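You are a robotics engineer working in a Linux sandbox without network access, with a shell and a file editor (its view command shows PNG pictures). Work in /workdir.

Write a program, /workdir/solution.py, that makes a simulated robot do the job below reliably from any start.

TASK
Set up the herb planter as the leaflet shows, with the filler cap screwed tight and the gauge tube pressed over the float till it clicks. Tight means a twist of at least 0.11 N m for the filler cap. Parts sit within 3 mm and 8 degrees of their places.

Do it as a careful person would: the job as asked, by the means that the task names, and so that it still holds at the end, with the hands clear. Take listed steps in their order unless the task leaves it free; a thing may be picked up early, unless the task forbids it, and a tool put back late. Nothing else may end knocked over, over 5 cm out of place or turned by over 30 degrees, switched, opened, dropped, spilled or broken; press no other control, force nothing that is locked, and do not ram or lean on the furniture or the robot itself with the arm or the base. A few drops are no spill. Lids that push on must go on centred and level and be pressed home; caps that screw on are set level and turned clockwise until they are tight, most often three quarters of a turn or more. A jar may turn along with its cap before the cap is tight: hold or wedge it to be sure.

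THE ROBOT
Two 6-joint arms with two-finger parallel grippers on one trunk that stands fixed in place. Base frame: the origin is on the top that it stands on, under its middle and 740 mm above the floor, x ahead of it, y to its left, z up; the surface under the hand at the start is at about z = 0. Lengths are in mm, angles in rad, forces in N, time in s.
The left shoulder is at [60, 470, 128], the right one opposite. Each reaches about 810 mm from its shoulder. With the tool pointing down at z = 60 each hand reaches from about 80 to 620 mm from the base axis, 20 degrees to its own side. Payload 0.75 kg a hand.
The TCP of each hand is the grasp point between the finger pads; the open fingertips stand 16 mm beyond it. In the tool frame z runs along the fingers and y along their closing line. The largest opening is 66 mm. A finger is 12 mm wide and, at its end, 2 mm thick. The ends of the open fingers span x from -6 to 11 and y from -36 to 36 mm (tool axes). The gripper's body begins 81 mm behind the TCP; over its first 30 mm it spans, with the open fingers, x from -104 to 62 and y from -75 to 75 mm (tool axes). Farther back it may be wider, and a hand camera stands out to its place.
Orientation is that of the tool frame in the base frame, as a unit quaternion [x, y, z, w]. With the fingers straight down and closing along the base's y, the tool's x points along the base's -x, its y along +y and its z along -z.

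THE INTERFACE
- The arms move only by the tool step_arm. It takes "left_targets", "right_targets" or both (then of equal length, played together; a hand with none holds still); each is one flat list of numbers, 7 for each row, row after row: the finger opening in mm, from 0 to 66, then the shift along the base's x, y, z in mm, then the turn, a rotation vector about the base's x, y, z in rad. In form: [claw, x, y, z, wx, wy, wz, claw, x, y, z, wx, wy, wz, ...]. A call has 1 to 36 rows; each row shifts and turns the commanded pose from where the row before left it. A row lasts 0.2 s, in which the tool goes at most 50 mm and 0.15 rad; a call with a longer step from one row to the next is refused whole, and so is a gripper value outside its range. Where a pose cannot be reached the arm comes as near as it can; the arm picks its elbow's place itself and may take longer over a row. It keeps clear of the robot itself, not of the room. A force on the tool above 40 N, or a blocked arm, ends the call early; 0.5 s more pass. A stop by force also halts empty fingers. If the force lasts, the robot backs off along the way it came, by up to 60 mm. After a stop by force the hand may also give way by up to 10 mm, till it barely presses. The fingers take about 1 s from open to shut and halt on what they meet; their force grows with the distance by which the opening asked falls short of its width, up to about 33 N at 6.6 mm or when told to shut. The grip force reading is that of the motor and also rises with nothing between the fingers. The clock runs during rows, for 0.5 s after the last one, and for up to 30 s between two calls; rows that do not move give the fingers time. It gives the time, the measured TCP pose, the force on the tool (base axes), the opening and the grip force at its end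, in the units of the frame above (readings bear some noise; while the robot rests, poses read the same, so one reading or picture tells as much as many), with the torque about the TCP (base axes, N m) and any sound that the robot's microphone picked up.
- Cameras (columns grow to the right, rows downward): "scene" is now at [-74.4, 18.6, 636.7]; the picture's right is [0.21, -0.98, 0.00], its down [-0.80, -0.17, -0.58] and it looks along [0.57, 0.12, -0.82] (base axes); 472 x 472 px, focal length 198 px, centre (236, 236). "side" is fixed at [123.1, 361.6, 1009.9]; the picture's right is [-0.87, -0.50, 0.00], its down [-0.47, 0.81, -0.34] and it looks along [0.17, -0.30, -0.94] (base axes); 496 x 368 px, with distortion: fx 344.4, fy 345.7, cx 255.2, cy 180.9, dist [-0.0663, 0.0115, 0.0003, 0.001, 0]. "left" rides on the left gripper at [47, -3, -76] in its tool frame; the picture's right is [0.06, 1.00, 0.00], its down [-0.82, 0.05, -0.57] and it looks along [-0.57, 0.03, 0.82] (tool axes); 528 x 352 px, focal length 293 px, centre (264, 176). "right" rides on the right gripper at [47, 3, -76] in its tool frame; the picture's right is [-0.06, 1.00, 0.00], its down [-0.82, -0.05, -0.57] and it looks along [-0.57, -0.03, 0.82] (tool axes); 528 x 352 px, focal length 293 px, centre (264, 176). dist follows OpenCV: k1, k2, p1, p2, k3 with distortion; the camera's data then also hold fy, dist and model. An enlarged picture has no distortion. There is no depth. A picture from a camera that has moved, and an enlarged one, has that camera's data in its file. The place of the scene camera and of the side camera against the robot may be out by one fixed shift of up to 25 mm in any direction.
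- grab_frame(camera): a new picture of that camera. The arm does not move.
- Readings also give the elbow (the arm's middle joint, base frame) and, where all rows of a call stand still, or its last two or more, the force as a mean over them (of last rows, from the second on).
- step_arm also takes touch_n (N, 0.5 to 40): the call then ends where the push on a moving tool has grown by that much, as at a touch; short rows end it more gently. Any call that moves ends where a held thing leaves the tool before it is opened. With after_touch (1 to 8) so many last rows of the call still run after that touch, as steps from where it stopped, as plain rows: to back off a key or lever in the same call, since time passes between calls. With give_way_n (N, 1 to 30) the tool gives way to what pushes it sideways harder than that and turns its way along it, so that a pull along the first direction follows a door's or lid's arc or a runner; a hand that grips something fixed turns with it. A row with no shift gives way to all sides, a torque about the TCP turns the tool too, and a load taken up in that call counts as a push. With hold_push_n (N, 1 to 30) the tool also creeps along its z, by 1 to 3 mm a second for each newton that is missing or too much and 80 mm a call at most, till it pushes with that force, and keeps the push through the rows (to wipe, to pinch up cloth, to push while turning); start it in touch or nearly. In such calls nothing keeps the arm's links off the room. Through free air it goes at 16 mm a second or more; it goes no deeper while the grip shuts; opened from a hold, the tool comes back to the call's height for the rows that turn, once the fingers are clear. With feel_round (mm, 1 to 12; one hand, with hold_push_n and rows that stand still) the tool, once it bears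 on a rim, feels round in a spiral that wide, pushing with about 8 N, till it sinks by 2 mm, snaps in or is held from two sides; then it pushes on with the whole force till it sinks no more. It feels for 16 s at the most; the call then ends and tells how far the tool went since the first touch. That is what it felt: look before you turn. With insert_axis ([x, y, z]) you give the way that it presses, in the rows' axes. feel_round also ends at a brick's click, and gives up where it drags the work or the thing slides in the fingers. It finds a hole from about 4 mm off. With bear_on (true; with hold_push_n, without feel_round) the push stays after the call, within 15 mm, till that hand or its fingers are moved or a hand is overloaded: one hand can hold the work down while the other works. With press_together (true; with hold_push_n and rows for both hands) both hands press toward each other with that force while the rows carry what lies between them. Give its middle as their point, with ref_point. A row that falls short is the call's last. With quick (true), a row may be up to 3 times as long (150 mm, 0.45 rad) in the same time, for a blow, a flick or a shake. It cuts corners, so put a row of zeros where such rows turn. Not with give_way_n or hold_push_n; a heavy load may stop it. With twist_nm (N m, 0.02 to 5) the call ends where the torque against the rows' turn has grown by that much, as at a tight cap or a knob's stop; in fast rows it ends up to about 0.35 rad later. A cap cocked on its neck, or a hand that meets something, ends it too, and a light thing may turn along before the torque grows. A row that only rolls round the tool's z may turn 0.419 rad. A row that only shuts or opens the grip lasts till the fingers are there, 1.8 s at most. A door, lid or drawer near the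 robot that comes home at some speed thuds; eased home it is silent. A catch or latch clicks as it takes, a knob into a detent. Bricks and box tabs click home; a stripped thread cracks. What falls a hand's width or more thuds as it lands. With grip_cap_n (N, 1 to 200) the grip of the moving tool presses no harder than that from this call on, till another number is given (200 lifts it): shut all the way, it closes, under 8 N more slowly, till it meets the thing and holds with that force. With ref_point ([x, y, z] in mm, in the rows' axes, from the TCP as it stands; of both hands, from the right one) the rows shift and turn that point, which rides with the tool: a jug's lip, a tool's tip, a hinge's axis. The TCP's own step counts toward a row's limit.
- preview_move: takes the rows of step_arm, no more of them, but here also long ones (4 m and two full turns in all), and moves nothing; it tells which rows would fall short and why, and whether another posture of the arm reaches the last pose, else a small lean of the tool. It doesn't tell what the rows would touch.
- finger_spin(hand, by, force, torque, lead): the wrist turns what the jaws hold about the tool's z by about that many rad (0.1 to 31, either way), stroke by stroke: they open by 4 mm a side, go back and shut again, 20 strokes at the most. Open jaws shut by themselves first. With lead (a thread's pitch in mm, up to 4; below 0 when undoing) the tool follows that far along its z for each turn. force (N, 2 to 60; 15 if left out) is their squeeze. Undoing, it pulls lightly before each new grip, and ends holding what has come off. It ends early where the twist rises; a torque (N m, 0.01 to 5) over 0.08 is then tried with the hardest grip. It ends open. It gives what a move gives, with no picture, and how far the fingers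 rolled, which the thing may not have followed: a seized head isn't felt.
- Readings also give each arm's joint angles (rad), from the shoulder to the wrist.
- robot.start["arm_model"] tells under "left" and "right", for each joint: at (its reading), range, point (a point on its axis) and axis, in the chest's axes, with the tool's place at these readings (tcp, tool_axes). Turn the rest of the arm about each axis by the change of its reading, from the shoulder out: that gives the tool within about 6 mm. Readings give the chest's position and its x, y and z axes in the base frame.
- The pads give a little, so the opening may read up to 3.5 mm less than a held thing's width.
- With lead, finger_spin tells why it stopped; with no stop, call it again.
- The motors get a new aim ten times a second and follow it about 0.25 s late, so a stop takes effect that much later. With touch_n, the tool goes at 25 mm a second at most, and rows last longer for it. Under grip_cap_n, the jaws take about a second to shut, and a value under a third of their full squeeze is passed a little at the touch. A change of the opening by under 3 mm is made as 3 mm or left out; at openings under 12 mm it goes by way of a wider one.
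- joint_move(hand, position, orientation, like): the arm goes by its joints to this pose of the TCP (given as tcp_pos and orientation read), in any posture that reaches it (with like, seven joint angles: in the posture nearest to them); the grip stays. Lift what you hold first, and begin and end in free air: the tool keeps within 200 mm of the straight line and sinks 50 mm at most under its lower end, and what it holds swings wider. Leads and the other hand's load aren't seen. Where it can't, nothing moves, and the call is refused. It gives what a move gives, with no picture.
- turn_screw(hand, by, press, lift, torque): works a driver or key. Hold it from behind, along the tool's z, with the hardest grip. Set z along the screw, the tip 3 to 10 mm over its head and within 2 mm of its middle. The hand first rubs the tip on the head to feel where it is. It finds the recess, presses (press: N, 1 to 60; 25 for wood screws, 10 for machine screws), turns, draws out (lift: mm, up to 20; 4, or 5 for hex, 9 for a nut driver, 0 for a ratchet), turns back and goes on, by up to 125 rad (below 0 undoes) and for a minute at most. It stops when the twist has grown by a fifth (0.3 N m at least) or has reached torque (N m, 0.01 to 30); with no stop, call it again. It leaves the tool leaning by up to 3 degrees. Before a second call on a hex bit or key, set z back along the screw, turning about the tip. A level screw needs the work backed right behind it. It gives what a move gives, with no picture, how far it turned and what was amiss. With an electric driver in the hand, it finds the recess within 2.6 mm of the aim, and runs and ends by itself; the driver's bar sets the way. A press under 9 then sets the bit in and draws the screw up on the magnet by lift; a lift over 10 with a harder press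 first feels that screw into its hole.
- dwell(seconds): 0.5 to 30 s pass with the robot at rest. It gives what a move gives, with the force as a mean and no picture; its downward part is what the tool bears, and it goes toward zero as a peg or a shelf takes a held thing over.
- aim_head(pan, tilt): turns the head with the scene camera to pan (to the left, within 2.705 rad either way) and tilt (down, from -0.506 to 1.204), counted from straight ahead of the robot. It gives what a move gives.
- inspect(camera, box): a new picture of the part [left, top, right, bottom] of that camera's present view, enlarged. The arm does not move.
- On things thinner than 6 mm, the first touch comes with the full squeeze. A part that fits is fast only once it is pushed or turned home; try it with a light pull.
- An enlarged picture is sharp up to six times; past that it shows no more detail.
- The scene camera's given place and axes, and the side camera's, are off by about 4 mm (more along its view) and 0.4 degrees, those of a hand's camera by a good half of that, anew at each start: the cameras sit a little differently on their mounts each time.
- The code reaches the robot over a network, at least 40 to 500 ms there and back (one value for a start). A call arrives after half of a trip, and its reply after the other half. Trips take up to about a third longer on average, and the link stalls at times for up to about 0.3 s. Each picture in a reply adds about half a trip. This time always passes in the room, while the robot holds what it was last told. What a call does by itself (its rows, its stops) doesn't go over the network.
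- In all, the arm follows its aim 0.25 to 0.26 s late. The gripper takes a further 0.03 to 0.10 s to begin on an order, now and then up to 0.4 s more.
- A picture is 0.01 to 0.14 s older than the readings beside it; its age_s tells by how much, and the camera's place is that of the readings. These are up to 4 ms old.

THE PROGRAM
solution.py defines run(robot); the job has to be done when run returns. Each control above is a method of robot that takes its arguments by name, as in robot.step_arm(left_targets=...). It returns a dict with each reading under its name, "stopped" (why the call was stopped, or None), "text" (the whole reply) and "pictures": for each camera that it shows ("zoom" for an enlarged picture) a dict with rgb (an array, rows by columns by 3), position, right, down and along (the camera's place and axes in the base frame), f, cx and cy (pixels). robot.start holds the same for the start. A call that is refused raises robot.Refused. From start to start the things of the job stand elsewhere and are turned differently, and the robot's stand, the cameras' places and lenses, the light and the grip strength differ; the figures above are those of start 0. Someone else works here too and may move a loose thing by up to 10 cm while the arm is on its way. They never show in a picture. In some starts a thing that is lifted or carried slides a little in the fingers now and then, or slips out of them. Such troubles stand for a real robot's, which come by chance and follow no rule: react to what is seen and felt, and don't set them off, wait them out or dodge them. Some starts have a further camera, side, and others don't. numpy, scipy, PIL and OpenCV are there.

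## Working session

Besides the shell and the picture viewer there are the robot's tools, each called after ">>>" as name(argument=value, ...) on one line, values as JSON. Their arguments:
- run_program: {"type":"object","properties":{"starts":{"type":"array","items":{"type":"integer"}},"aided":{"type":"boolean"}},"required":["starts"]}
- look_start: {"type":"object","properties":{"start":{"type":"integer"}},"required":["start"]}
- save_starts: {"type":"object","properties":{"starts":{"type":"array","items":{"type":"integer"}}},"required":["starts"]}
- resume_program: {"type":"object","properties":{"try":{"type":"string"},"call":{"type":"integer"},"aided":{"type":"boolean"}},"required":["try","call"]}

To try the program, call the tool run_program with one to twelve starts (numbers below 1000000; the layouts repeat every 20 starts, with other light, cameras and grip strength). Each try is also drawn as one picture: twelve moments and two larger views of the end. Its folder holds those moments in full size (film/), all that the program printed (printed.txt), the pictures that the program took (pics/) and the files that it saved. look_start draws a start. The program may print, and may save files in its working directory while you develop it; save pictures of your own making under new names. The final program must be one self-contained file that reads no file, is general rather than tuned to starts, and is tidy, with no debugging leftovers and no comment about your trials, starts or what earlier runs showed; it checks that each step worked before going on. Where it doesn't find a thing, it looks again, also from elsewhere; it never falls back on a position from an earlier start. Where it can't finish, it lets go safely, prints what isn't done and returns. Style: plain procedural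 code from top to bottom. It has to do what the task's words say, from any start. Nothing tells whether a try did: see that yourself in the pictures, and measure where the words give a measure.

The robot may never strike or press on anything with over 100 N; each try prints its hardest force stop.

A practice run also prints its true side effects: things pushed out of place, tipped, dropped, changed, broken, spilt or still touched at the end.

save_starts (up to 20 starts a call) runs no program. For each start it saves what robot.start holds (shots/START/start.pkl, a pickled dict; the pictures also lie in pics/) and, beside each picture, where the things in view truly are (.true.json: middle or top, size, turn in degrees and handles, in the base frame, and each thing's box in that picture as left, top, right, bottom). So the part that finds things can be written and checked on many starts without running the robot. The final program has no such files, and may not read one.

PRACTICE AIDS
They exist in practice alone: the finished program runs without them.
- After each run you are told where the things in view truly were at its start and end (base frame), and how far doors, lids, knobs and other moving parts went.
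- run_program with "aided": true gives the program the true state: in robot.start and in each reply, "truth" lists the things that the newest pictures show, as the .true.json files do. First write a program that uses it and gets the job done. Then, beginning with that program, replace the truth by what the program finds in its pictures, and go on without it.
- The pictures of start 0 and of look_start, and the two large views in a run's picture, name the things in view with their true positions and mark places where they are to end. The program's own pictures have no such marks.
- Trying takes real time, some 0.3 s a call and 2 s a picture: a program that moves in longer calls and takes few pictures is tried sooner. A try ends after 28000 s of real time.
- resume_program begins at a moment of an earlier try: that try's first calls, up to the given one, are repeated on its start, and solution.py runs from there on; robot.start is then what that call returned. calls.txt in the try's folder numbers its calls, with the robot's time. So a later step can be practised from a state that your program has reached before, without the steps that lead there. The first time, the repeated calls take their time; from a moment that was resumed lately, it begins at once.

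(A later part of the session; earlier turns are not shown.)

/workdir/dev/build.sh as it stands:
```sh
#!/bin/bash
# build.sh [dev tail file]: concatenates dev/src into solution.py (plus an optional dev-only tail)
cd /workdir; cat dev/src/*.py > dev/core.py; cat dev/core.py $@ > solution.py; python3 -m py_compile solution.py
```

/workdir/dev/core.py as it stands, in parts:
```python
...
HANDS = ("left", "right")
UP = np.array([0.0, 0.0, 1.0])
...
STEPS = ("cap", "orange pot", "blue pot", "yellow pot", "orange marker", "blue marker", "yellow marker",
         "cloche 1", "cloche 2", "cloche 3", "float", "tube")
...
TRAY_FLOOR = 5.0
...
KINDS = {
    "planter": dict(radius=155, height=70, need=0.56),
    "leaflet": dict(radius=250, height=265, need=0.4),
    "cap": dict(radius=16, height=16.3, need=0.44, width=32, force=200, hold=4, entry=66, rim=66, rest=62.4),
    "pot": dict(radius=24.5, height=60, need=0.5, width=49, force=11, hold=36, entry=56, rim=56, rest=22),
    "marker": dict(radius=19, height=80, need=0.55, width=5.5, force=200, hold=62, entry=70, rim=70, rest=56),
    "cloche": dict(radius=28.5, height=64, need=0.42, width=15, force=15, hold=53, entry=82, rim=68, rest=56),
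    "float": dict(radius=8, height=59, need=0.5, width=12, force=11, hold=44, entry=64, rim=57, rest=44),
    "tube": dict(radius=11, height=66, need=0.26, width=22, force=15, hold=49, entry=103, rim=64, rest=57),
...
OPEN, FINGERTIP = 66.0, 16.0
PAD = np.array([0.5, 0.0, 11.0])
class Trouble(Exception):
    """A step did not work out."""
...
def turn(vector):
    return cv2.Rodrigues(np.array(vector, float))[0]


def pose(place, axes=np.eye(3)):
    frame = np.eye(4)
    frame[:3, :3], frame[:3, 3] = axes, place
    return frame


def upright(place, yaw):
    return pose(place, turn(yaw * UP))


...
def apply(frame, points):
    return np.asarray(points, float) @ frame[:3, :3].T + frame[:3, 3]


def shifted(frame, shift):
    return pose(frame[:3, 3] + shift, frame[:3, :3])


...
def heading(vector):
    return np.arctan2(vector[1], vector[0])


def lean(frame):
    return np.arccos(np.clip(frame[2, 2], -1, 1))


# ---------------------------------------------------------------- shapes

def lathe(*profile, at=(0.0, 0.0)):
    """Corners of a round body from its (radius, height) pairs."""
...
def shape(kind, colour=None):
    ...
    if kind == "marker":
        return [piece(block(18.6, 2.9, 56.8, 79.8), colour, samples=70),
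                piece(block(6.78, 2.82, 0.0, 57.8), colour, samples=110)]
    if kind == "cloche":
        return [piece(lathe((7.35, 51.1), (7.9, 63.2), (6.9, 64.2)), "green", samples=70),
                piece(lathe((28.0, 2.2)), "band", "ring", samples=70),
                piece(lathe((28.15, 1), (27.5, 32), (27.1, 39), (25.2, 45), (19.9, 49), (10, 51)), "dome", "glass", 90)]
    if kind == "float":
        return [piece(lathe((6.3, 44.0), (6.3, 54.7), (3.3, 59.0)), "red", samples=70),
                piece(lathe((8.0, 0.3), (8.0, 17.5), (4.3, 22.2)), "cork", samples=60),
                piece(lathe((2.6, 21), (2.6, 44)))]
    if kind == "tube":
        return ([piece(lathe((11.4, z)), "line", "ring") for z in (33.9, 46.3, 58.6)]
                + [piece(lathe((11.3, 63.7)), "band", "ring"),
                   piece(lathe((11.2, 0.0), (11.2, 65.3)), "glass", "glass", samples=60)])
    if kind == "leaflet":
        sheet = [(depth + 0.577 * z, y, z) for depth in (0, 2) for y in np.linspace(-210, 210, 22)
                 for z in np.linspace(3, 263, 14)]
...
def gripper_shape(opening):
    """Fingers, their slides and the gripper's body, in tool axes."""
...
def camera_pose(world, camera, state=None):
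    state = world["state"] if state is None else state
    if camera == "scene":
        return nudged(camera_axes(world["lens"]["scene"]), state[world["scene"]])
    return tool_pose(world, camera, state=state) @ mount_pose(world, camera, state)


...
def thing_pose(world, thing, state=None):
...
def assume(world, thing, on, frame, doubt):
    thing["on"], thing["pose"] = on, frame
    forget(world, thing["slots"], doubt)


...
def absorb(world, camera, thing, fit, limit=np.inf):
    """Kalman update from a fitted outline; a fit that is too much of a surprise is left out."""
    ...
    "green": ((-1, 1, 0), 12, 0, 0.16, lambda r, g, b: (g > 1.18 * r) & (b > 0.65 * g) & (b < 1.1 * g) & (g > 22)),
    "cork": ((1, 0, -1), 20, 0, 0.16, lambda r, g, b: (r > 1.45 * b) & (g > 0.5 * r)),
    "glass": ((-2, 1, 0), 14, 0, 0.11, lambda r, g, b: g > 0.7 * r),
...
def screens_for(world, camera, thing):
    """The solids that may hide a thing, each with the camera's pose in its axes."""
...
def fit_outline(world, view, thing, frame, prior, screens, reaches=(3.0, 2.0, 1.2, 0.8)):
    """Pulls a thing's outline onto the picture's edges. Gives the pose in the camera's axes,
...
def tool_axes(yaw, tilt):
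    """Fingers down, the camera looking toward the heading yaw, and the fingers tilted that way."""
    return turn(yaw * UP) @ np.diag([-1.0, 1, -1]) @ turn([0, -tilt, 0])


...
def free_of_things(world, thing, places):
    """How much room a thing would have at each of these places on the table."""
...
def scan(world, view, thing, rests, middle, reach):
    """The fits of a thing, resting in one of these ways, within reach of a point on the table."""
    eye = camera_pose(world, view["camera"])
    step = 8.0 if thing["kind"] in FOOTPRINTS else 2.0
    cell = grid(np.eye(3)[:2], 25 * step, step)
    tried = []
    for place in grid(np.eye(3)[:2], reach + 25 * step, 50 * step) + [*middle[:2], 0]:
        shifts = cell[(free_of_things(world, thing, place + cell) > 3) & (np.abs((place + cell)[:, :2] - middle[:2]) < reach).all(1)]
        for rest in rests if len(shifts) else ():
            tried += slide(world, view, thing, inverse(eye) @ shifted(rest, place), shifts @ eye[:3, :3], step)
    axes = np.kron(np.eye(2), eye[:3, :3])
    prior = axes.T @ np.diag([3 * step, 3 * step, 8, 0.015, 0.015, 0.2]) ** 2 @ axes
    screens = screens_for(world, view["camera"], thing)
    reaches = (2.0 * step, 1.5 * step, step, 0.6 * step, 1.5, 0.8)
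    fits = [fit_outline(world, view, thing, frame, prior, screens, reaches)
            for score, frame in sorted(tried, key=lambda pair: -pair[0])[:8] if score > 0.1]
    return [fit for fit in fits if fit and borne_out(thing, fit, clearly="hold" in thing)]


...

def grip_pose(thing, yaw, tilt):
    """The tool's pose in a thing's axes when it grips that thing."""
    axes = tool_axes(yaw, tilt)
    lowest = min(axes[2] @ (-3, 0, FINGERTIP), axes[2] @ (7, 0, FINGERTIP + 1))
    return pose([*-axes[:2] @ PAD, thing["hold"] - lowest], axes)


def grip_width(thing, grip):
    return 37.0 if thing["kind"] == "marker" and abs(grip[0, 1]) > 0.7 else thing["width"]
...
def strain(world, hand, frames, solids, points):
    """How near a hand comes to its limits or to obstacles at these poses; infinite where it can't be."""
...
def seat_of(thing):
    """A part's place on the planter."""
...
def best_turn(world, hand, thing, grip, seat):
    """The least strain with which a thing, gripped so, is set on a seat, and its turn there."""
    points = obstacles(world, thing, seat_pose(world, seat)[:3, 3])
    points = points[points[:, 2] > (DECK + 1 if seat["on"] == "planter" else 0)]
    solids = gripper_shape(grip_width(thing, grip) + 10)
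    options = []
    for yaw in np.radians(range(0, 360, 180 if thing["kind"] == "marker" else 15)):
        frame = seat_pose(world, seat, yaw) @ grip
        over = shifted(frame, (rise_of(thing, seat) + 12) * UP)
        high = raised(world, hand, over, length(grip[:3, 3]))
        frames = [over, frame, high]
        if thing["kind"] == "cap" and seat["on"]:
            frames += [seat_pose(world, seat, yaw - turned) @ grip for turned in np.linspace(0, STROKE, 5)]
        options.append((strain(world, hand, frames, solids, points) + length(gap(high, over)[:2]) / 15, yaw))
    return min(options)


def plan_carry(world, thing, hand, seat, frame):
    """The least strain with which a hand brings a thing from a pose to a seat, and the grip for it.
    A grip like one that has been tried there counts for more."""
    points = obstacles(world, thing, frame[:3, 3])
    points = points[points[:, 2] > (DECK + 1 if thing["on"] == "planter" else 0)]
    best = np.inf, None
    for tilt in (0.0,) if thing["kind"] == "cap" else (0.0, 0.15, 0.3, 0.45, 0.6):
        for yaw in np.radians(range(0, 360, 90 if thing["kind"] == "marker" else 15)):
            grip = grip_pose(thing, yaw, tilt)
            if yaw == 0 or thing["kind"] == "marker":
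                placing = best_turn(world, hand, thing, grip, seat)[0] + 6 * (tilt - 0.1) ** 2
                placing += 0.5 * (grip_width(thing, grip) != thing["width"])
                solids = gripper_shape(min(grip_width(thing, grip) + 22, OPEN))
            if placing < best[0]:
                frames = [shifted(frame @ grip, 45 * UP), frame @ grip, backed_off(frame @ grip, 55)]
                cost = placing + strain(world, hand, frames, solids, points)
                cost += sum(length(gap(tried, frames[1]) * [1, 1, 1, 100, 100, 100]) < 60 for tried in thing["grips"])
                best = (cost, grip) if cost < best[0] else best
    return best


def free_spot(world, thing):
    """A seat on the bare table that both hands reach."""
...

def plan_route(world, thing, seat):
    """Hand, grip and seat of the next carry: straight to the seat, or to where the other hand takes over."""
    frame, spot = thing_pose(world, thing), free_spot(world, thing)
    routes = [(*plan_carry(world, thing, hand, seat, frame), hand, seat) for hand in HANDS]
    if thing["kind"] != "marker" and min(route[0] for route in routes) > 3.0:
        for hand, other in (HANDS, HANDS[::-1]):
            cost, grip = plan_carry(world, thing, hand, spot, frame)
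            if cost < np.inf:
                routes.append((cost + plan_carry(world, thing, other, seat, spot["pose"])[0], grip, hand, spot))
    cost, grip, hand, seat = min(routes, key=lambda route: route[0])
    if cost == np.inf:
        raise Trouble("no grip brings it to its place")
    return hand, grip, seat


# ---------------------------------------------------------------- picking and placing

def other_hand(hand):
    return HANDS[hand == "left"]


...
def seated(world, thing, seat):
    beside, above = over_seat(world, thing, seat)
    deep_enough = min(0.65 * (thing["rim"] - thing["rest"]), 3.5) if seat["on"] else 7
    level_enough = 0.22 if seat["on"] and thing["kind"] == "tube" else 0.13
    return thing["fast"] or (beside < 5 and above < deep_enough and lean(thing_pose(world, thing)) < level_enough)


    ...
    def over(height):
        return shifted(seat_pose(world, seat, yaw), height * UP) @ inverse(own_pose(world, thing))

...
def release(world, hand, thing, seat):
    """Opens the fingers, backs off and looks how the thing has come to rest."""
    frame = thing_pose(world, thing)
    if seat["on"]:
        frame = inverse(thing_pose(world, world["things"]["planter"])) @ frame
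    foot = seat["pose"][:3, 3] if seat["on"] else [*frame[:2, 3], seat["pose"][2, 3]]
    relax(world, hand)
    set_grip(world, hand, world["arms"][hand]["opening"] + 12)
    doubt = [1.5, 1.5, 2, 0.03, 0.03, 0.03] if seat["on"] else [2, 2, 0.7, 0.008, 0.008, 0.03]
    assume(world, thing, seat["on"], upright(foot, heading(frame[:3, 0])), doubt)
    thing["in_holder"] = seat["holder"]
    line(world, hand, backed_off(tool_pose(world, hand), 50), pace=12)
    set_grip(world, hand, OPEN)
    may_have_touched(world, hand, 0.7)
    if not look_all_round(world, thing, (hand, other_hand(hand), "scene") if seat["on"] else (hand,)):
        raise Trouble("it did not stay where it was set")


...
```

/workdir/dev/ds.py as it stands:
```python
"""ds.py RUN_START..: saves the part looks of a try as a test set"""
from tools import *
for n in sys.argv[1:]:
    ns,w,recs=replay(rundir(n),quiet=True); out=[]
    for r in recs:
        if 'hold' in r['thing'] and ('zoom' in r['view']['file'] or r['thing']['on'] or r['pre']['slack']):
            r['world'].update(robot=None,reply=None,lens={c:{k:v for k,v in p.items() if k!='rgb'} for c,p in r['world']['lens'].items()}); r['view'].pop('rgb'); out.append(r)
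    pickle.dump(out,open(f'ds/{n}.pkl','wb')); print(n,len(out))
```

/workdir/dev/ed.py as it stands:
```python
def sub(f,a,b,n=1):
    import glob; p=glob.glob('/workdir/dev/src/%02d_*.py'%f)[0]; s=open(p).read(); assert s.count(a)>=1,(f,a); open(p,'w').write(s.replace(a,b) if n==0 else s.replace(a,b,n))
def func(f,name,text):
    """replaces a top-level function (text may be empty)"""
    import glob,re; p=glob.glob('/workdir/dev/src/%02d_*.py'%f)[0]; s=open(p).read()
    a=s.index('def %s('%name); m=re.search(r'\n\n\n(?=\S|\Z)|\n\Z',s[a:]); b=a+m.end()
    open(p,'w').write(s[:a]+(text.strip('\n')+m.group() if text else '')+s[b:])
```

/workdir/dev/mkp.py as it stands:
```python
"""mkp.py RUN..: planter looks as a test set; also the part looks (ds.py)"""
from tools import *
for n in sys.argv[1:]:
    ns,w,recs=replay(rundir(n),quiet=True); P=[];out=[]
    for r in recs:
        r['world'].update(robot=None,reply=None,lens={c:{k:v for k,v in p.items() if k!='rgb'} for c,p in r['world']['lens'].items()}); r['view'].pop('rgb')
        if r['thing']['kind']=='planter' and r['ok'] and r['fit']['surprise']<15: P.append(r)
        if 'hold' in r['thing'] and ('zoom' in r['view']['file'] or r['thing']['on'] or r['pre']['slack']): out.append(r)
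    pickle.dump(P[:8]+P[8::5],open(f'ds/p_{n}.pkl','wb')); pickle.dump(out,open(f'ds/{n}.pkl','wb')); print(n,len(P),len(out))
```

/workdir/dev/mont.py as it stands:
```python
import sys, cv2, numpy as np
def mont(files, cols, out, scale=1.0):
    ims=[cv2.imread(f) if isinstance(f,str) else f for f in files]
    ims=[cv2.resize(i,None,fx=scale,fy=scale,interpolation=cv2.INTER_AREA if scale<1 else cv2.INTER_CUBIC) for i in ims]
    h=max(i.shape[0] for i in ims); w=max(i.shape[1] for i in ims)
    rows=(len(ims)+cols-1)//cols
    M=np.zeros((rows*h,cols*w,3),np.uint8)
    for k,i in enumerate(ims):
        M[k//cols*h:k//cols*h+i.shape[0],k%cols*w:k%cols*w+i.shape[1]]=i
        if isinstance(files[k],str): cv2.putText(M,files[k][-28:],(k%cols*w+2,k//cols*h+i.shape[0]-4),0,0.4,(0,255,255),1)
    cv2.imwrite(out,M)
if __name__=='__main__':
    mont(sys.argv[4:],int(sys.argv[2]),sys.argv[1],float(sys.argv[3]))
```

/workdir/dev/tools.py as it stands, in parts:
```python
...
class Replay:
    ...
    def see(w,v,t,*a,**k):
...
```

View /tmp/m.png

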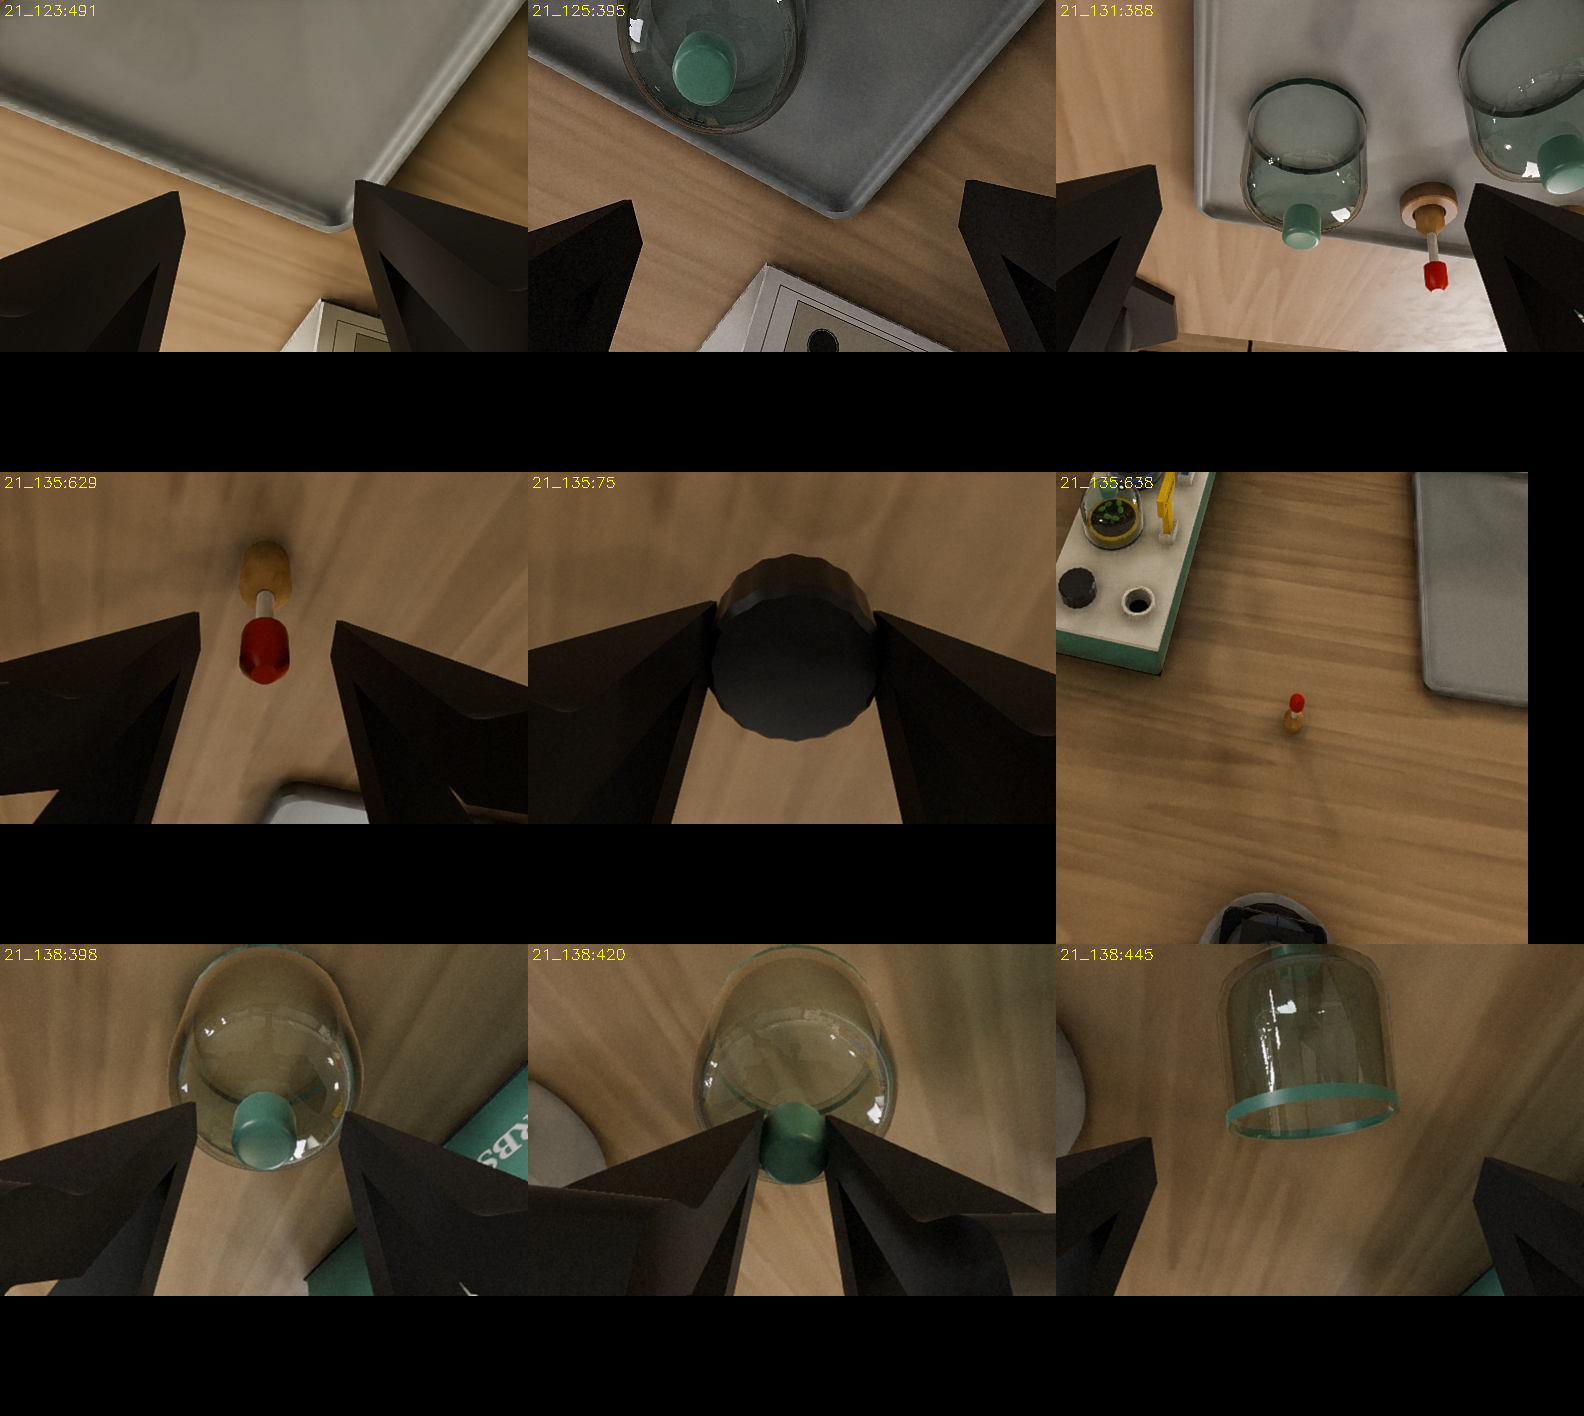

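```bash
cd /workdir; cat dev/evc.py; (python3 dev/mkp.py 21_135 21_125 21_127 & python3 dev/mkp.py 21_139 21_133 21_121; wait) 2>&1 | tail -8; ls ds | tr '\n' ' '
```

```text
"""evc.py kinds 'python code changing core' ... : ev.py for several variants"""
import sys,subprocess
src=open('/workdir/dev/ev.py').read()
for code in sys.argv[2:]:
    print('#',code,flush=True)
    s=src.replace("core.borne_out=",code+"\ncore.borne_out=")
    open('/workdir/dev/_ev.py','w').write(s); subprocess.run(['python3','dev/_ev.py',sys.argv[1]])
21_139 260 256
21_133 264 260
21_121 309 263
21_135 227 235
21_125 278 278
21_127 263 260
13_14.pkl 13_18.pkl 13_3.pkl 14_16.pkl 14_17.pkl 14_19.pkl 14_2.pkl 14_4.pkl 14_5.pkl 14_6.pkl 14_9.pkl 18_100.pkl 18_101.pkl 18_103.pkl 18_105.pkl 18_107.pkl 18_110.pkl 18_111.pkl 18_112.pkl 18_113.pkl 18_115.pkl 18_118.pkl 19_102.pkl 19_104.pkl 19_106.pkl 19_108.pkl 19_109.pkl 19_112.pkl 19_113.pkl 19_114.pkl 19_116.pkl 19_117.pkl 19_119.pkl 19_120.pkl 21_121.pkl 21_125.pkl 21_127.pkl 21_133.pkl 21_135.pkl 21_139.pkl f_13_18.pkl f_13_3.pkl f_14_0.pkl f_14_1.pkl f_14_14.pkl f_14_16.pkl f_14_17.pkl f_14_19.pkl f_14_2.pkl f_14_4.pkl f_14_5.pkl f_14_6.pkl f_14_7.pkl f_14_9.pkl f_18_100.pkl f_18_101.pkl f_18_103.pkl f_18_105.pkl f_18_107.pkl f_18_108.pkl f_18_110.pkl f_18_111.pkl f_18_112.pkl f_18_113.pkl f_18_115.pkl f_18_118.pkl p_19_102.pkl p_19_104.pkl p_19_106.pkl p_19_108.pkl p_19_109.pkl p_19_112.pkl p_19_113.pkl p_19_114.pkl p_19_116.pkl p_19_117.pkl p_19_119.pkl p_19_120.pkl p_21_121.pkl p_21_125.pkl p_21_127.pkl p_21_133.pkl p_21_135.pkl p_21_139.pkl w_14_9_532.pkl 
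```

```bash
cd /workdir; cat dev/ev.py; time python3 dev/evc.py float '' 'CUES["cork"]=((.5,0,-1),8,0,.16,CUES["cork"][4])' 'CUES["cork"]=((.7,0,-1),10,0,.16,CUES["cork"][4])' 'CUES["cork"]=((0,.6,-1),7,0,.16,CUES["cork"][4])' 2>&1 | cut -c1-220
```

```text
"""ev.py kinds(comma) [runs..]: supports of true and false placements"""
from tools import *
from multiprocessing import Pool
kinds=None if sys.argv[1]=='all' else sys.argv[1].split(',')
R=load_ds(sys.argv[2:] or [os.path.basename(f)[:-4] for f in sorted(glob.glob('ds/[0-9]*.pkl'))],kinds)
core.borne_out=lambda *a,**k: True
def one(i):
    r=R[i]; w,v,t=fresh(r); c=v['camera']; rng=np.random.default_rng(i)
    if sum(len(x[1]) for x in outline(v,t,r['frame'],screens_for(w,c,t)))<50: return 0,-1,0,0
    if r['truth'] and not any(x['name'].endswith(t['kind']) and length(middle_of(r['world'],r['thing'])-x['centre'])<10 for x in r['truth']): return 0,-1,0,0
    f=fit_near(w,v,t,r['pre']['slack']); d=length(r['before'][:3,3]); neg=[]
    key=(t['kind'],'held' if t['on'] in HANDS else t['on'] or ('table' if t['pose'][2,3]<4 else 'tray'),'scene' if c=='scene' else 'near' if d<260 else 'far')
    if t['on'] not in HANDS:
        for k in range(2):
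            a=rng.uniform(0,7); t2=dict(t,pose=shifted(t['pose'],(t['radius']+25)*np.array([np.cos(a),np.sin(a),0]))); g=fit_near(w,v,t2,r['pre']['slack'])
            neg.append(g['support'] if g and g['count']>18 and length(g['frame'][:3,3]-r['frame'][:3,3])>10 else 0)
    return key,(f['support'] if f and f['count']>18 else 0),max(neg+[0]),r['run']+':%d'%r['n']
if __name__=='__main__':
    G={}
    for k,*x in Pool(2).map(one,range(len(R))):
        if x[0]>=0: G.setdefault(k,[]).append(x)
    for k in sorted(G):
        s=sorted(G[k]); p=np.array([x[0] for x in s]); n=sorted(s,key=lambda x:-x[1]); need=KINDS[k[0]]['need']
        print(*k,len(s),'fail %d'%(p<=need).sum(),'q10 %.2f med %.2f'%tuple(np.percentile(p,[10,50])),' '.join('%s=%.2f'%(x[2],x[0]) for x in s[:3] if x[0]<need+.05),'| neg',' '.join('%s=%.2f'%(x[2],x[1]) for x in n[:2] if x[1]>need-.12))
# 
float held far 56 fail 5 q10 0.56 med 0.81 18_105:695=0.00 19_102:578=0.40 14_5:529=0.42 | neg 
float held near 187 fail 4 q10 0.60 med 0.71 18_113:639=0.41 19_113:598=0.46 21_127:582=0.47 | neg 
float held scene 13 fail 0 q10 0.87 med 0.89  | neg 
float planter far 31 fail 0 q10 0.70 med 0.86  | neg 
float planter near 34 fail 0 q10 0.79 med 0.89  | neg 
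float planter scene 9 fail 0 q10 0.77 med 0.84  | neg 
float table near 72 fail 1 q10 0.61 med 0.73 21_135:629=0.50 | neg 
float tray near 105 fail 0 q10 0.81 med 0.91  | neg 
# CUES["cork"]=((.5,0,-1),8,0,.16,CUES["cork"][4])
float held far 56 fail 1 q10 0.58 med 0.77 14_5:529=0.46 21_127:586=0.52 18_107:549=0.53 | neg 
float held near 187 fail 13 q10 0.52 med 0.66 19_113:581=0.38 14_19:527=0.39 18_110:576=0.39 | neg 
float held scene 13 fail 0 q10 0.60 med 0.77  | neg 
float planter far 31 fail 0 q10 0.63 med 0.81  | neg 
float planter near 34 fail 0 q10 0.79 med 0.89  | neg 
float planter scene 9 fail 0 q10 0.76 med 0.81  | neg 
float table near 72 fail 2 q10 0.56 med 0.67 19_113:586=0.45 18_100:627=0.48 21_135:629=0.51 | neg 
float tray near 105 fail 0 q10 0.81 med 0.91  | neg 
# CUES["cork"]=((.7,0,-1),10,0,.16,CUES["cork"][4])
float held far 56 fail 1 q10 0.64 med 0.82 14_5:529=0.45 | neg 
float held near 187 fail 9 q10 0.57 med 0.70 18_101:562=0.40 18_113:617=0.46 18_113:619=0.46 | neg 
float held scene 13 fail 0 q10 0.71 med 0.85  | neg 
float planter far 31 fail 0 q10 0.68 med 0.85  | neg 
float planter near 34 fail 0 q10 0.79 med 0.89  | neg 
float planter scene 9 fail 0 q10 0.75 med 0.84  | neg 
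float table near 72 fail 0 q10 0.62 med 0.73 21_135:629=0.51 18_113:627=0.54 | neg 
float tray near 105 fail 0 q10 0.81 med 0.91  | neg 
# CUES["cork"]=((0,.6,-1),7,0,.16,CUES["cork"][4])
float held far 56 fail 3 q10 0.57 med 0.75 14_5:529=0.44 18_107:549=0.49 21_127:581=0.49 | neg 
float held near 187 fail 19 q10 0.50 med 0.64 18_110:576=0.33 14_19:527=0.38 18_113:617=0.39 | neg 
float held scene 13 fail 1 q10 0.59 med 0.71 19_112:546=0.49 | neg 
float planter far 31 fail 0 q10 0.64 med 0.81  | neg 
float planter near 34 fail 0 q10 0.79 med 0.89  | neg 
float planter scene 9 fail 0 q10 0.76 med 0.81  | neg 
float table near 72 fail 4 q10 0.51 med 0.67 14_2:596=0.48 18_100:627=0.48 19_113:586=0.49 | neg 
float tray near 105 fail 0 q10 0.81 med 0.91  | neg 
real	1m46.151s
user	2m52.003s
sys	0m4.611s
```

```bash
cd /workdir; cat > dev/a.py <<'E'
import sys; sys.path.insert(0,'/workdir/dev')
from ed import *
sub(2,'"red", samples=70','"red", samples=90'); sub(2,'"cork", samples=60','"cork", samples=50')
sub(1,'height=59, need=0.5,','height=59, need=0.36,')
sub(4,'"cork": ((1, 0, -1), 20,','"cork": ((0.85, 0, -1), 13,')
E
python3 dev/a.py; dev/build.sh dev/log.py; python3 dev/evf.py float; time python3 dev/ev.py all 21_121 21_125 21_127 21_133 21_135 21_139 19_102 19_104 19_106 19_108 19_109 19_112 19_114 19_116 | cut -c1-200
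```

```text
float need 0.36 true 18_113=0.79/74 18_112=0.84/79 13_18=0.91/86 14_16=0.93/87 14_7=0.94/88 med 0.96
   false 13_18=0.00/0 13_3=0.00/0 14_0=0.00/0 14_1=0.00/0 14_14=0.00/0 wins []
cap held far 52 fail 0 q10 0.70 med 0.84  | neg 
cap held near 113 fail 2 q10 0.56 med 0.77 21_135:75=0.37 21_135:99=0.44 19_116:75=0.46 | neg 
cap held scene 5 fail 1 q10 0.48 med 0.67 19_114:83=0.42 | neg 
cap planter far 14 fail 0 q10 0.74 med 0.87  | neg 19_112:154=0.37
cap planter near 14 fail 0 q10 0.79 med 0.94  | neg 
cap planter scene 8 fail 0 q10 0.84 med 0.91  | neg 
cap table near 39 fail 0 q10 0.58 med 0.66  | neg 
cap tray near 42 fail 0 q10 0.62 med 0.72  | neg 
cloche held far 146 fail 3 q10 0.55 med 0.70 19_102:478=0.33 21_121:564=0.33 19_104:409=0.39 | neg 
cloche held near 348 fail 7 q10 0.48 med 0.64 21_133:476=0.37 19_114:561=0.39 19_114:474=0.40 | neg 
cloche held scene 44 fail 3 q10 0.45 med 0.54 21_121:485=0.34 21_133:389=0.34 21_121:552=0.40 | neg 
cloche planter far 116 fail 0 q10 0.55 med 0.67 19_116:702=0.42 19_114:481=0.45 21_121:782=0.47 | neg 19_106:674=0.72 19_104:684=0.61
cloche planter near 39 fail 0 q10 0.62 med 0.71  | neg 21_135:524=0.31
cloche planter scene 77 fail 0 q10 0.64 med 0.73  | neg 19_104:674=0.49 19_114:747=0.43
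cloche table near 146 fail 0 q10 0.63 med 0.70  | neg 
cloche tray near 121 fail 0 q10 0.62 med 0.70  | neg 
float held far 26 fail 1 q10 0.53 med 0.81 21_125:622=0.00 | neg 
float held near 73 fail 0 q10 0.58 med 0.71  | neg 
float held scene 1 fail 0 q10 0.92 med 0.92  | neg 
float planter far 11 fail 0 q10 0.71 med 0.89  | neg 
float planter near 13 fail 0 q10 0.80 med 0.90  | neg 
float planter scene 4 fail 0 q10 0.79 med 0.87  | neg 
float table near 28 fail 0 q10 0.57 med 0.80  | neg 
float tray near 42 fail 0 q10 0.82 med 0.93  | neg 
marker held far 91 fail 6 q10 0.79 med 0.90 19_114:352=0.15 19_114:359=0.34 19_112:282=0.48 | neg 
marker held near 166 fail 1 q10 0.74 med 0.83 21_127:365=0.46 21_127:367=0.56 21_127:371=0.57 | neg 
marker held scene 43 fail 3 q10 0.73 med 0.94 21_127:373=0.52 19_114:350=0.54 21_127:379=0.54 | neg 
marker planter far 114 fail 7 q10 0.65 med 0.89 19_114:741=0.35 19_108:618=0.39 19_112:359=0.43 | neg 19_109:301=0.68 21_121:319=0.58
marker planter near 42 fail 0 q10 0.82 med 0.92  | neg 21_135:342=0.53 19_102:280=0.50
marker planter scene 76 fail 1 q10 0.81 med 0.93 19_114:368=0.54 19_114:739=0.59 | neg 19_116:374=0.49 19_102:282=0.46
marker tray near 108 fail 0 q10 0.74 med 0.92  | neg 19_109:271=0.56 21_139:260=0.49
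pot held far 85 fail 2 q10 0.62 med 0.74 19_112:242=0.46 19_109:154=0.47 | neg 
pot held near 166 fail 5 q10 0.60 med 0.75 19_112:250=0.43 19_102:169=0.46 19_114:218=0.49 | neg 
pot held scene 1 fail 0 q10 0.81 med 0.81  | neg 
pot planter far 41 fail 0 q10 0.69 med 0.76 19_109:162=0.50 19_112:257=0.55 | neg 
pot planter near 41 fail 1 q10 0.90 med 0.94 19_112:256=0.40 | neg 
pot planter scene 5 fail 0 q10 0.66 med 0.73  | neg 
pot tray near 117 fail 0 q10 0.76 med 0.93  | neg 
tube held far 115 fail 5 q10 0.55 med 0.70 21_125:713=0.00 21_139:681=0.00 21_139:686=0.00 | neg 
tube held near 167 fail 0 q10 0.64 med 0.73  | neg 
tube held scene 6 fail 0 q10 0.56 med 0.67  | neg 
tube planter far 13 fail 0 q10 0.71 med 0.78  | neg 21_125:770=0.44 21_127:722=0.40
tube planter near 13 fail 0 q10 0.64 med 0.74  | neg 
tube planter scene 7 fail 0 q10 0.58 med 0.68  | neg 21_127:723=0.47
tube table near 27 fail 0 q10 0.74 med 0.79  | neg 19_102:648=0.24 21_127:662=0.18
tube tray near 36 fail 0 q10 0.73 med 0.80  | neg 
real	2m15.266s
user	4m15.654s
sys	0m7.710s
```

```bash
cd /workdir; cat > dev/a.py <<'E'
import sys; sys.path.insert(0,'/workdir/dev')
from ed import *
func(6,'find','''
def half_thickness(thing):
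    return max(part["corners"][:, 1].max() for part in thing["pieces"])


def find(world, thing, tiles, level=None):
    """Searches pictures, each given with the middle and reach of its area, for a thing that stands
    at a level. With no level given, it may stand or lie, on the table or on a tray."""
    yaws = {"planter": range(0, 360, 9), "leaflet": range(-12, 13, 4), "marker": range(0, 180, 15)}
    rests = [upright((0, 0, 0), np.radians(yaw)) for yaw in yaws.get(thing["kind"], [0])]
    if thing["kind"] == "planter" and thing["pose"] is not None:
        rests = [rest for rest in rests if rest[:3, 0] @ thing["pose"][:3, 0] > 0.7]
    if level is None and thing["kind"] != "cap":
        on_side = pose(half_thickness(thing) * UP, turn([np.pi / 2, 0, 0]))
        rests += [upright((0, 0, 0), yaw) @ on_side for yaw in np.radians(range(0, 360, 10))]
    sure = {"planter": 0.1, "leaflet": 3.0}.get(thing["kind"], 1.0)
    level, unsure = (TRAY_FLOOR / 2, TRAY_FLOOR / 2) if level is None else (level, 0.5 * sure)
    rests = [shifted(rest, level * UP) for rest in rests]
    fits = [(fit, view) for view, middle, reach in tiles for fit in scan(world, view, thing, rests, middle, reach)]
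    if not fits:
        return False
    fit, view = max(fits, key=lambda pair: pair[0]["support"] * pair[0]["count"])
    frame = camera_pose(world, view["camera"]) @ fit["frame"]
    if lying(frame):
        assume(world, thing, None, frame, [30, 30, 8, 0.15, 0.15, 0.15])
    else:
        assume(world, thing, None, upright([*frame[:2, 3], level], heading(frame[:3, 0])),
               [30, 30, unsure, 0.01 * sure, 0.01 * sure, 0.1 * (thing["kind"] in yaws)])
    return see(world, view, thing) if thing["kind"] == "planter" else absorb(world, view["camera"], thing, fit)
''')
sub(6,'''    axes = np.kron(np.eye(2), eye[:3, :3])
    prior = axes.T @ np.diag([3 * step, 3 * step, 8, 0.015, 0.015, 0.2]) ** 2 @ axes
    screens = screens_for(world, view["camera"], thing)
    reaches = (2.0 * step, 1.5 * step, step, 0.6 * step, 1.5, 0.8)
    fits = [fit_outline(world, view, thing, frame, prior, screens, reaches)
            for score, frame in sorted(tried, key=lambda pair: -pair[0])[:8] if score > 0.1]
''','''    axes, screens, fits = np.kron(np.eye(2), eye[:3, :3]), screens_for(world, view["camera"], thing), []
    reaches = (2.0 * step, 1.5 * step, step, 0.6 * step, 1.5, 0.8)
    for score, frame in sorted(tried, key=lambda pair: -pair[0])[:12]:
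        slant = 0.15 if lying(eye @ frame) else 0.015
        prior = axes.T @ np.diag([3 * step, 3 * step, 8, slant, slant, 0.2]) ** 2 @ axes
        fits.append(score > 0.1 and fit_outline(world, view, thing, frame, prior, screens, reaches))
''')
sub(1,'''    return np.arccos(np.clip(frame[2, 2], -1, 1))
''','''    return np.arccos(np.clip(frame[2, 2], -1, 1))


def lying(frame):
    return lean(frame) > 0.8
''')
func(7,'grip_pose','''
def grip_pose(thing, yaw, tilt):
    """The tool's pose in a thing's axes when it grips that thing."""
    axes = tool_axes(yaw, tilt)
    lowest = min(axes[2] @ (-3, 0, FINGERTIP), axes[2] @ (7, 0, FINGERTIP + 1))
    pad = np.maximum(PAD, (tilt > 0.8) * (FINGERTIP + 0.5 - half_thickness(thing)) * UP)
    return pose([*-axes[:2] @ pad, thing["hold"] - lowest], axes)
''')
sub(7,'''    best = np.inf, None
    for tilt in (0.0,) if thing["kind"] == "cap" else (0.0, 0.15, 0.3, 0.45, 0.6):
        for yaw in np.radians(range(0, 360, 90 if thing["kind"] == "marker" else 15)):
            grip = grip_pose(thing, yaw, tilt)
            if yaw == 0 or thing["kind"] == "marker":
                placing = best_turn(world, hand, thing, grip, seat)[0] + 6 * (tilt - 0.1) ** 2
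''','''    tilts = (0.0,) if thing["kind"] == "cap" else (0.0, 0.15, 0.3, 0.45, 0.6)
    yaws = np.radians(range(0, 360, 90 if thing["kind"] == "marker" else 15))
    if lying(frame):
        tilts, yaws = (0.95, 1.05, 1.15, 1.25, 1.45), [heading(-frame[2])]
    best = np.inf, None
    for tilt in tilts:
        for yaw in yaws:
            grip = grip_pose(thing, yaw, tilt)
            if yaw == yaws[0] or thing["kind"] == "marker":
                placing = best_turn(world, hand, thing, grip, seat)[0] + 6 * (tilt - tilts[0] - 0.1) ** 2
''')
sub(7,'''    """Hand, grip and seat of the next carry: straight to the seat, or to where the other hand takes over."""
    frame, spot = thing_pose(world, thing), free_spot(world, thing)
    routes = [(*plan_carry(world, thing, hand, seat, frame), hand, seat) for hand in HANDS]
    if thing["kind"] != "marker" and min(route[0] for route in routes) > 3.0:
''','''    """Hand, grip and seat of the next carry: straight to the seat, or to the table, where a
    fallen thing is stood up and where the other hand takes over."""
    frame, spot = thing_pose(world, thing), free_spot(world, thing)
    stands_alone = thing["kind"] != "marker"
    seat = spot if stands_alone and lying(frame) else seat
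    routes = [(*plan_carry(world, thing, hand, seat, frame), hand, seat) for hand in HANDS]
    if stands_alone and seat["on"] and min(route[0] for route in routes) > 3.0:
''')
E
python3 dev/a.py; dev/build.sh dev/log.py; cat > dev/lie.py <<'E'
"""lie.py: how often a lying part has a route"""
from tools import *
from multiprocessing import Pool
def one(f):
    w,V,T=pickle.load(open(f,'rb')); out=[]; rng=np.random.default_rng(len(f)+int(f.split('_')[-1][:-4]))
    for n,t in w['things'].items(): t.update(KINDS[t['kind']],pieces=shape(t['kind'],n.split()[0]),grips=[])
    for n in STEPS:
        t=w['things'][n]; P=thing_pose(w,t)[:3,3]
        if n!='cap':
            for base in (P,) if t['kind']=='marker' else (P,free_spot(w,t)['pose'][:3,3]):
                for _ in range(50):
                    F=upright(base+[*rng.normal(size=2)*25,0],rng.uniform(0,6.28))@pose(half_thickness(t)*UP,turn([np.pi/2,0,0]))
                    if free_of_things(w,t,apply(F,[[0,0,0],[0,0,30],[0,0,60]])).min()>t['radius']*.7: break
                assume(w,t,None,F,np.zeros(6))
                try: h,g,s=plan_route(w,t,seat_of(t)); ok=np.pi-lean(g)
                except Trouble: ok=0
                why=''
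                if not ok:
                    s=seat_of(t) if t['kind']=='marker' else free_spot(w,t)
                    why=' '.join(h[0]+':'+''.join('P' if best_turn(w,h,t,grip_pose(t,-np.pi/2,x),s)[0]<np.inf else '-' for x in (.95,1.05,1.15,1.25,1.45))+''.join('k' if strain(w,h,[F@grip_pose(t,-np.pi/2,x)],gripper_shape(50),np.zeros((0,3)))<np.inf else '-' for x in (.95,1.05,1.15,1.25,1.45)) for h in HANDS)
                out.append((t['kind'],base is P,ok,f[5:-4],why))
        assume(w,t,'planter',seat_of(t)['pose'],np.zeros(6))
    return out
if __name__=='__main__':
    R=sum(Pool(2).map(one,sorted(glob.glob('ds/f_*.pkl'))),[])
    for k in ('pot','marker','cloche','float','tube'):
        for b in (True,False):
            r=[x for x in R if x[0]==k and x[1]==b]
            if r: print(k,'tray' if b else 'spot',len(r),'ok %.2f'%np.mean([x[2]>0 for x in r]),'tilt',np.median([x[2] for x in r if x[2]]).round(2),[x[4] for x in r if not x[2]][:5])
E
time python3 dev/lie.py
```

```text
pot tray 78 ok 0.40 tilt 1.05 ['l:PPP--kkkkk r:PPP-------', 'l:PPP--kkkkk r:PPP-------', 'l:PPP--kkkkk r:PPP-------', 'l:PPP--kkkkk r:PPP-------', 'l:PPP------- r:PPP-------']
pot spot 78 ok 0.44 tilt 1.15 ['l:PPP------k r:PPP---k---', 'l:PPP------- r:PPP----kkk', 'l:PPP-----kk r:PPP--kkkkk', 'l:PPP--kkkkk r:PPP--kkkkk', 'l:PPP--kkkkk r:PPP--kkkkk']
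marker tray 78 ok 0.85 tilt 1.05 ['l:PPPPPkkkkk r:----------', 'l:PPPPPkkkkk r:P---P-----', 'l:PPPPPkkkkk r:PPPPP-----', 'l:PPPPPkkkkk r:----------', 'l:PPPPPkkkkk r:PPPPP-----']
cloche tray 78 ok 0.65 tilt 1.05 ['l:PPPP------ r:PPPP---kkk', 'l:PPPP------ r:PPPP---kkk', 'l:PPPP------ r:PPPP-----k', 'l:PPPP------ r:PPPP------', 'l:PPP------- r:PPPP-kkkkk']
cloche spot 78 ok 0.53 tilt 1.05 ['l:PPPP------ r:PPPP-----k', 'l:PPPP-kkkkk r:PPPP-kkkkk', 'l:PPPP-kkkkk r:PPPP---kkk', 'l:PPPP----kk r:PPPP------', 'l:PPPP--k--- r:PPPP----kk']
float tray 26 ok 0.65 tilt 1.05 ['l:PPPP------ r:PPPP-kkkkk', 'l:PPP------- r:PPPP-kkkkk', 'l:P--------- r:PPPP-kkkkk', 'l:PPPP------ r:PPPP-kkkkk', 'l:PPPP------ r:PPPP-kkkkk']
float spot 26 ok 0.38 tilt 1.1 ['l:PPPP-kkkkk r:PPPP----kk', 'l:PPPP-kkkkk r:PPPP-kkkkk', 'l:P-----kkkk r:PPPP------', 'l:PPPP-kkkkk r:PPPP-----k', 'l:P----kkkkk r:PPPP-----k']
tube tray 26 ok 0.85 tilt 1.1 ['l:PPPP------ r:PPPP----kk', 'l:PPPP------ r:PPPP------', 'l:PPPP------ r:PPPP------', 'l:PPPP------ r:PPPP------']
tube spot 26 ok 0.62 tilt 1.05 ['l:PPPP-kkkkk r:PPPP-----k', 'l:PPPP-kkkkk r:PPPP-kkkkk', 'l:-----kkkkk r:PPPP-kkkkk', 'l:PPPP---kkk r:PPPP------', 'l:PPPP-kkkkk r:PPPP------']
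real	1m20.294s
user	2m18.794s
sys	0m0.309s
```

```bash
cd /workdir; cat > dev/a.py <<'E'
import sys; sys.path.insert(0,'/workdir/dev')
from ed import *
func(6,'half_thickness','''
def on_side(thing, yaw):
    """The pose of a thing that lies on its side, with its middle over the origin."""
    half = max(part["corners"][:, 1].max() for part in thing["pieces"])
    return upright(half * UP, yaw) @ pose([0, thing["height"] / 2, 0], turn([np.pi / 2, 0, 0]))
''')
sub(6,'''        on_side = pose(half_thickness(thing) * UP, turn([np.pi / 2, 0, 0]))
        rests += [upright((0, 0, 0), yaw) @ on_side for yaw in np.radians(range(0, 360, 10))]
''','''        rests += [on_side(thing, yaw) for yaw in np.radians(range(0, 360, 10))]
''')
sub(7,'half_thickness(thing)','on_side(thing, 0)[2, 3]')
sub(7,'''range(0, 360, 180 if thing["kind"] == "marker" else 15)):
        frame = seat_pose''','''range(0, 360, 360 if lying(seat["pose"]) else 180 if thing["kind"] == "marker" else 15)):
        frame = seat_pose''')
sub(7,'''        tilts, yaws = (0.95, 1.05, 1.15, 1.25, 1.45), [heading(-frame[2])]
''','''        tilts = (1.47, 1.57, 1.3, 1.8) if lying(seat["pose"]) else (0.95, 1.05, 1.15, 1.25)
        yaws = [heading(-frame[2])]
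''')
func(7,'plan_route','''
def plan_route(world, thing, seat):
    """Hand, grip and seat of the next carry: straight to the seat, or to the table for a new grip.
    A fallen thing is stood up on the table first, if it can stand."""
    frame, spot = thing_pose(world, thing), free_spot(world, thing)
    stops = [] if thing["kind"] == "marker" else [spot]
    if lying(frame):
        seat = spot if stops else seat
        stops = [dict(spot, pose=spot["pose"] @ on_side(thing, yaw)) for yaw in np.radians(range(0, 360, 15))]
    routes = [(*plan_carry(world, thing, hand, seat, frame), hand, seat) for hand in HANDS]
    for stop in stops if min(route[0] for route in routes) > 3.0 else ():
        onward = min(plan_carry(world, thing, hand, seat, stop["pose"])[0] for hand in HANDS)
        for hand in HANDS if onward < np.inf else ():
            cost, grip = plan_carry(world, thing, hand, stop, frame)
            routes.append((cost + onward, grip, hand, stop))
    cost, grip, hand, seat = min(routes, key=lambda route: route[0])
    if cost == np.inf:
        raise Trouble("no grip brings it to its place")
    return hand, grip, seat
''')
sub(8,'''    return thing["fast"] or (beside < 5 and above < deep_enough and lean(thing_pose(world, thing)) < level_enough)''',
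'''    askew = 0 if lying(seat["pose"]) else lean(thing_pose(world, thing))
    return thing["fast"] or (beside < 5 and above < deep_enough and askew < level_enough)''')
sub(8,'''    doubt = [1.5, 1.5, 2, 0.03, 0.03, 0.03] if seat["on"] else [2, 2, 0.7, 0.008, 0.008, 0.03]
    assume(world, thing, seat["on"], upright(foot, heading(frame[:3, 0])), doubt)
''','''    if lying(frame):
        assume(world, thing, None, frame, [5, 5, 4, 0.1, 0.1, 0.1])
    else:
        doubt = [1.5, 1.5, 2, 0.03, 0.03, 0.03] if seat["on"] else [2, 2, 0.7, 0.008, 0.008, 0.03]
        assume(world, thing, seat["on"], upright(foot, heading(frame[:3, 0])), doubt)
''')
E
python3 dev/a.py; dev/build.sh dev/log.py; sed -i 's/,rng.uniform(0,6.28))@pose(half_thickness(t)\*UP,turn(\[np.pi\/2,0,0\]))/,0)@on_side(t,rng.uniform(0,6.28))/' dev/lie.py
python3 - <<'E'
s=open('/workdir/dev/lie.py').read()
a=s.index("                    why=' '.join(h[0]"); b=s.index("\n",a)
s=s[:a]+"""                    sp=free_spot(w,t); S=[dict(sp,pose=sp['pose']@on_side(t,y)) for y in np.radians(range(0,360,15))]
                    why='%s on%d to%d k%d'%(f[5:-4],sum(any(plan_carry(w,t,h,s,x['pose'])[0]<np.inf for h in HANDS) for x in S),sum(any(plan_carry(w,t,h,x,F)[0]<np.inf for h in HANDS) for x in S),any(strain(w,h,[F@grip_pose(t,-np.pi/2,1.57)],gripper_shape(50),np.zeros((0,3)))<np.inf for h in HANDS))"""+s[b:]
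open('/workdir/dev/lie.py','w').write(s)
E
time python3 dev/lie.py
```

```text
Still running in the background as job /tmp/bash_jobs.1000/3ebdb944d04e (pid 7769).
```

```bash
cat /tmp/bash_jobs.1000/3ebdb944d04e/stdout /tmp/bash_jobs.1000/3ebdb944d04e/stderr
```

```text
pot tray 78 ok 0.79 tilt 1.57 ['13_18 on12 to0 k1', '13_3 on12 to0 k1', '14_1 on12 to0 k0', '14_16 on11 to0 k0', '14_17 on13 to0 k0']
pot spot 78 ok 0.97 tilt 1.15 ['14_1 on12 to0 k1', '18_118 on7 to0 k1']
marker tray 78 ok 0.94 tilt 1.15 ['14_19 on17 to0 k1', '14_6 on6 to0 k1', '18_107 on10 to0 k1', '18_112 on5 to0 k1', '18_118 on6 to0 k1']
cloche tray 78 ok 0.97 tilt 1.15 ['14_6 on17 to0 k0', '18_100 on17 to0 k0']
cloche spot 78 ok 1.00 tilt 1.25 []
float tray 26 ok 0.88 tilt 1.05 ['14_1 on11 to0 k0', '18_101 on11 to0 k1', '18_118 on7 to0 k0']
float spot 26 ok 0.96 tilt 1.57 ['14_5 on9 to0 k1']
tube tray 26 ok 0.92 tilt 1.15 ['14_16 on10 to0 k0', '18_108 on8 to0 k0']
tube spot 26 ok 1.00 tilt 1.15 []

real	11m58.261s
user	21m16.406s
sys	0m2.282s
```

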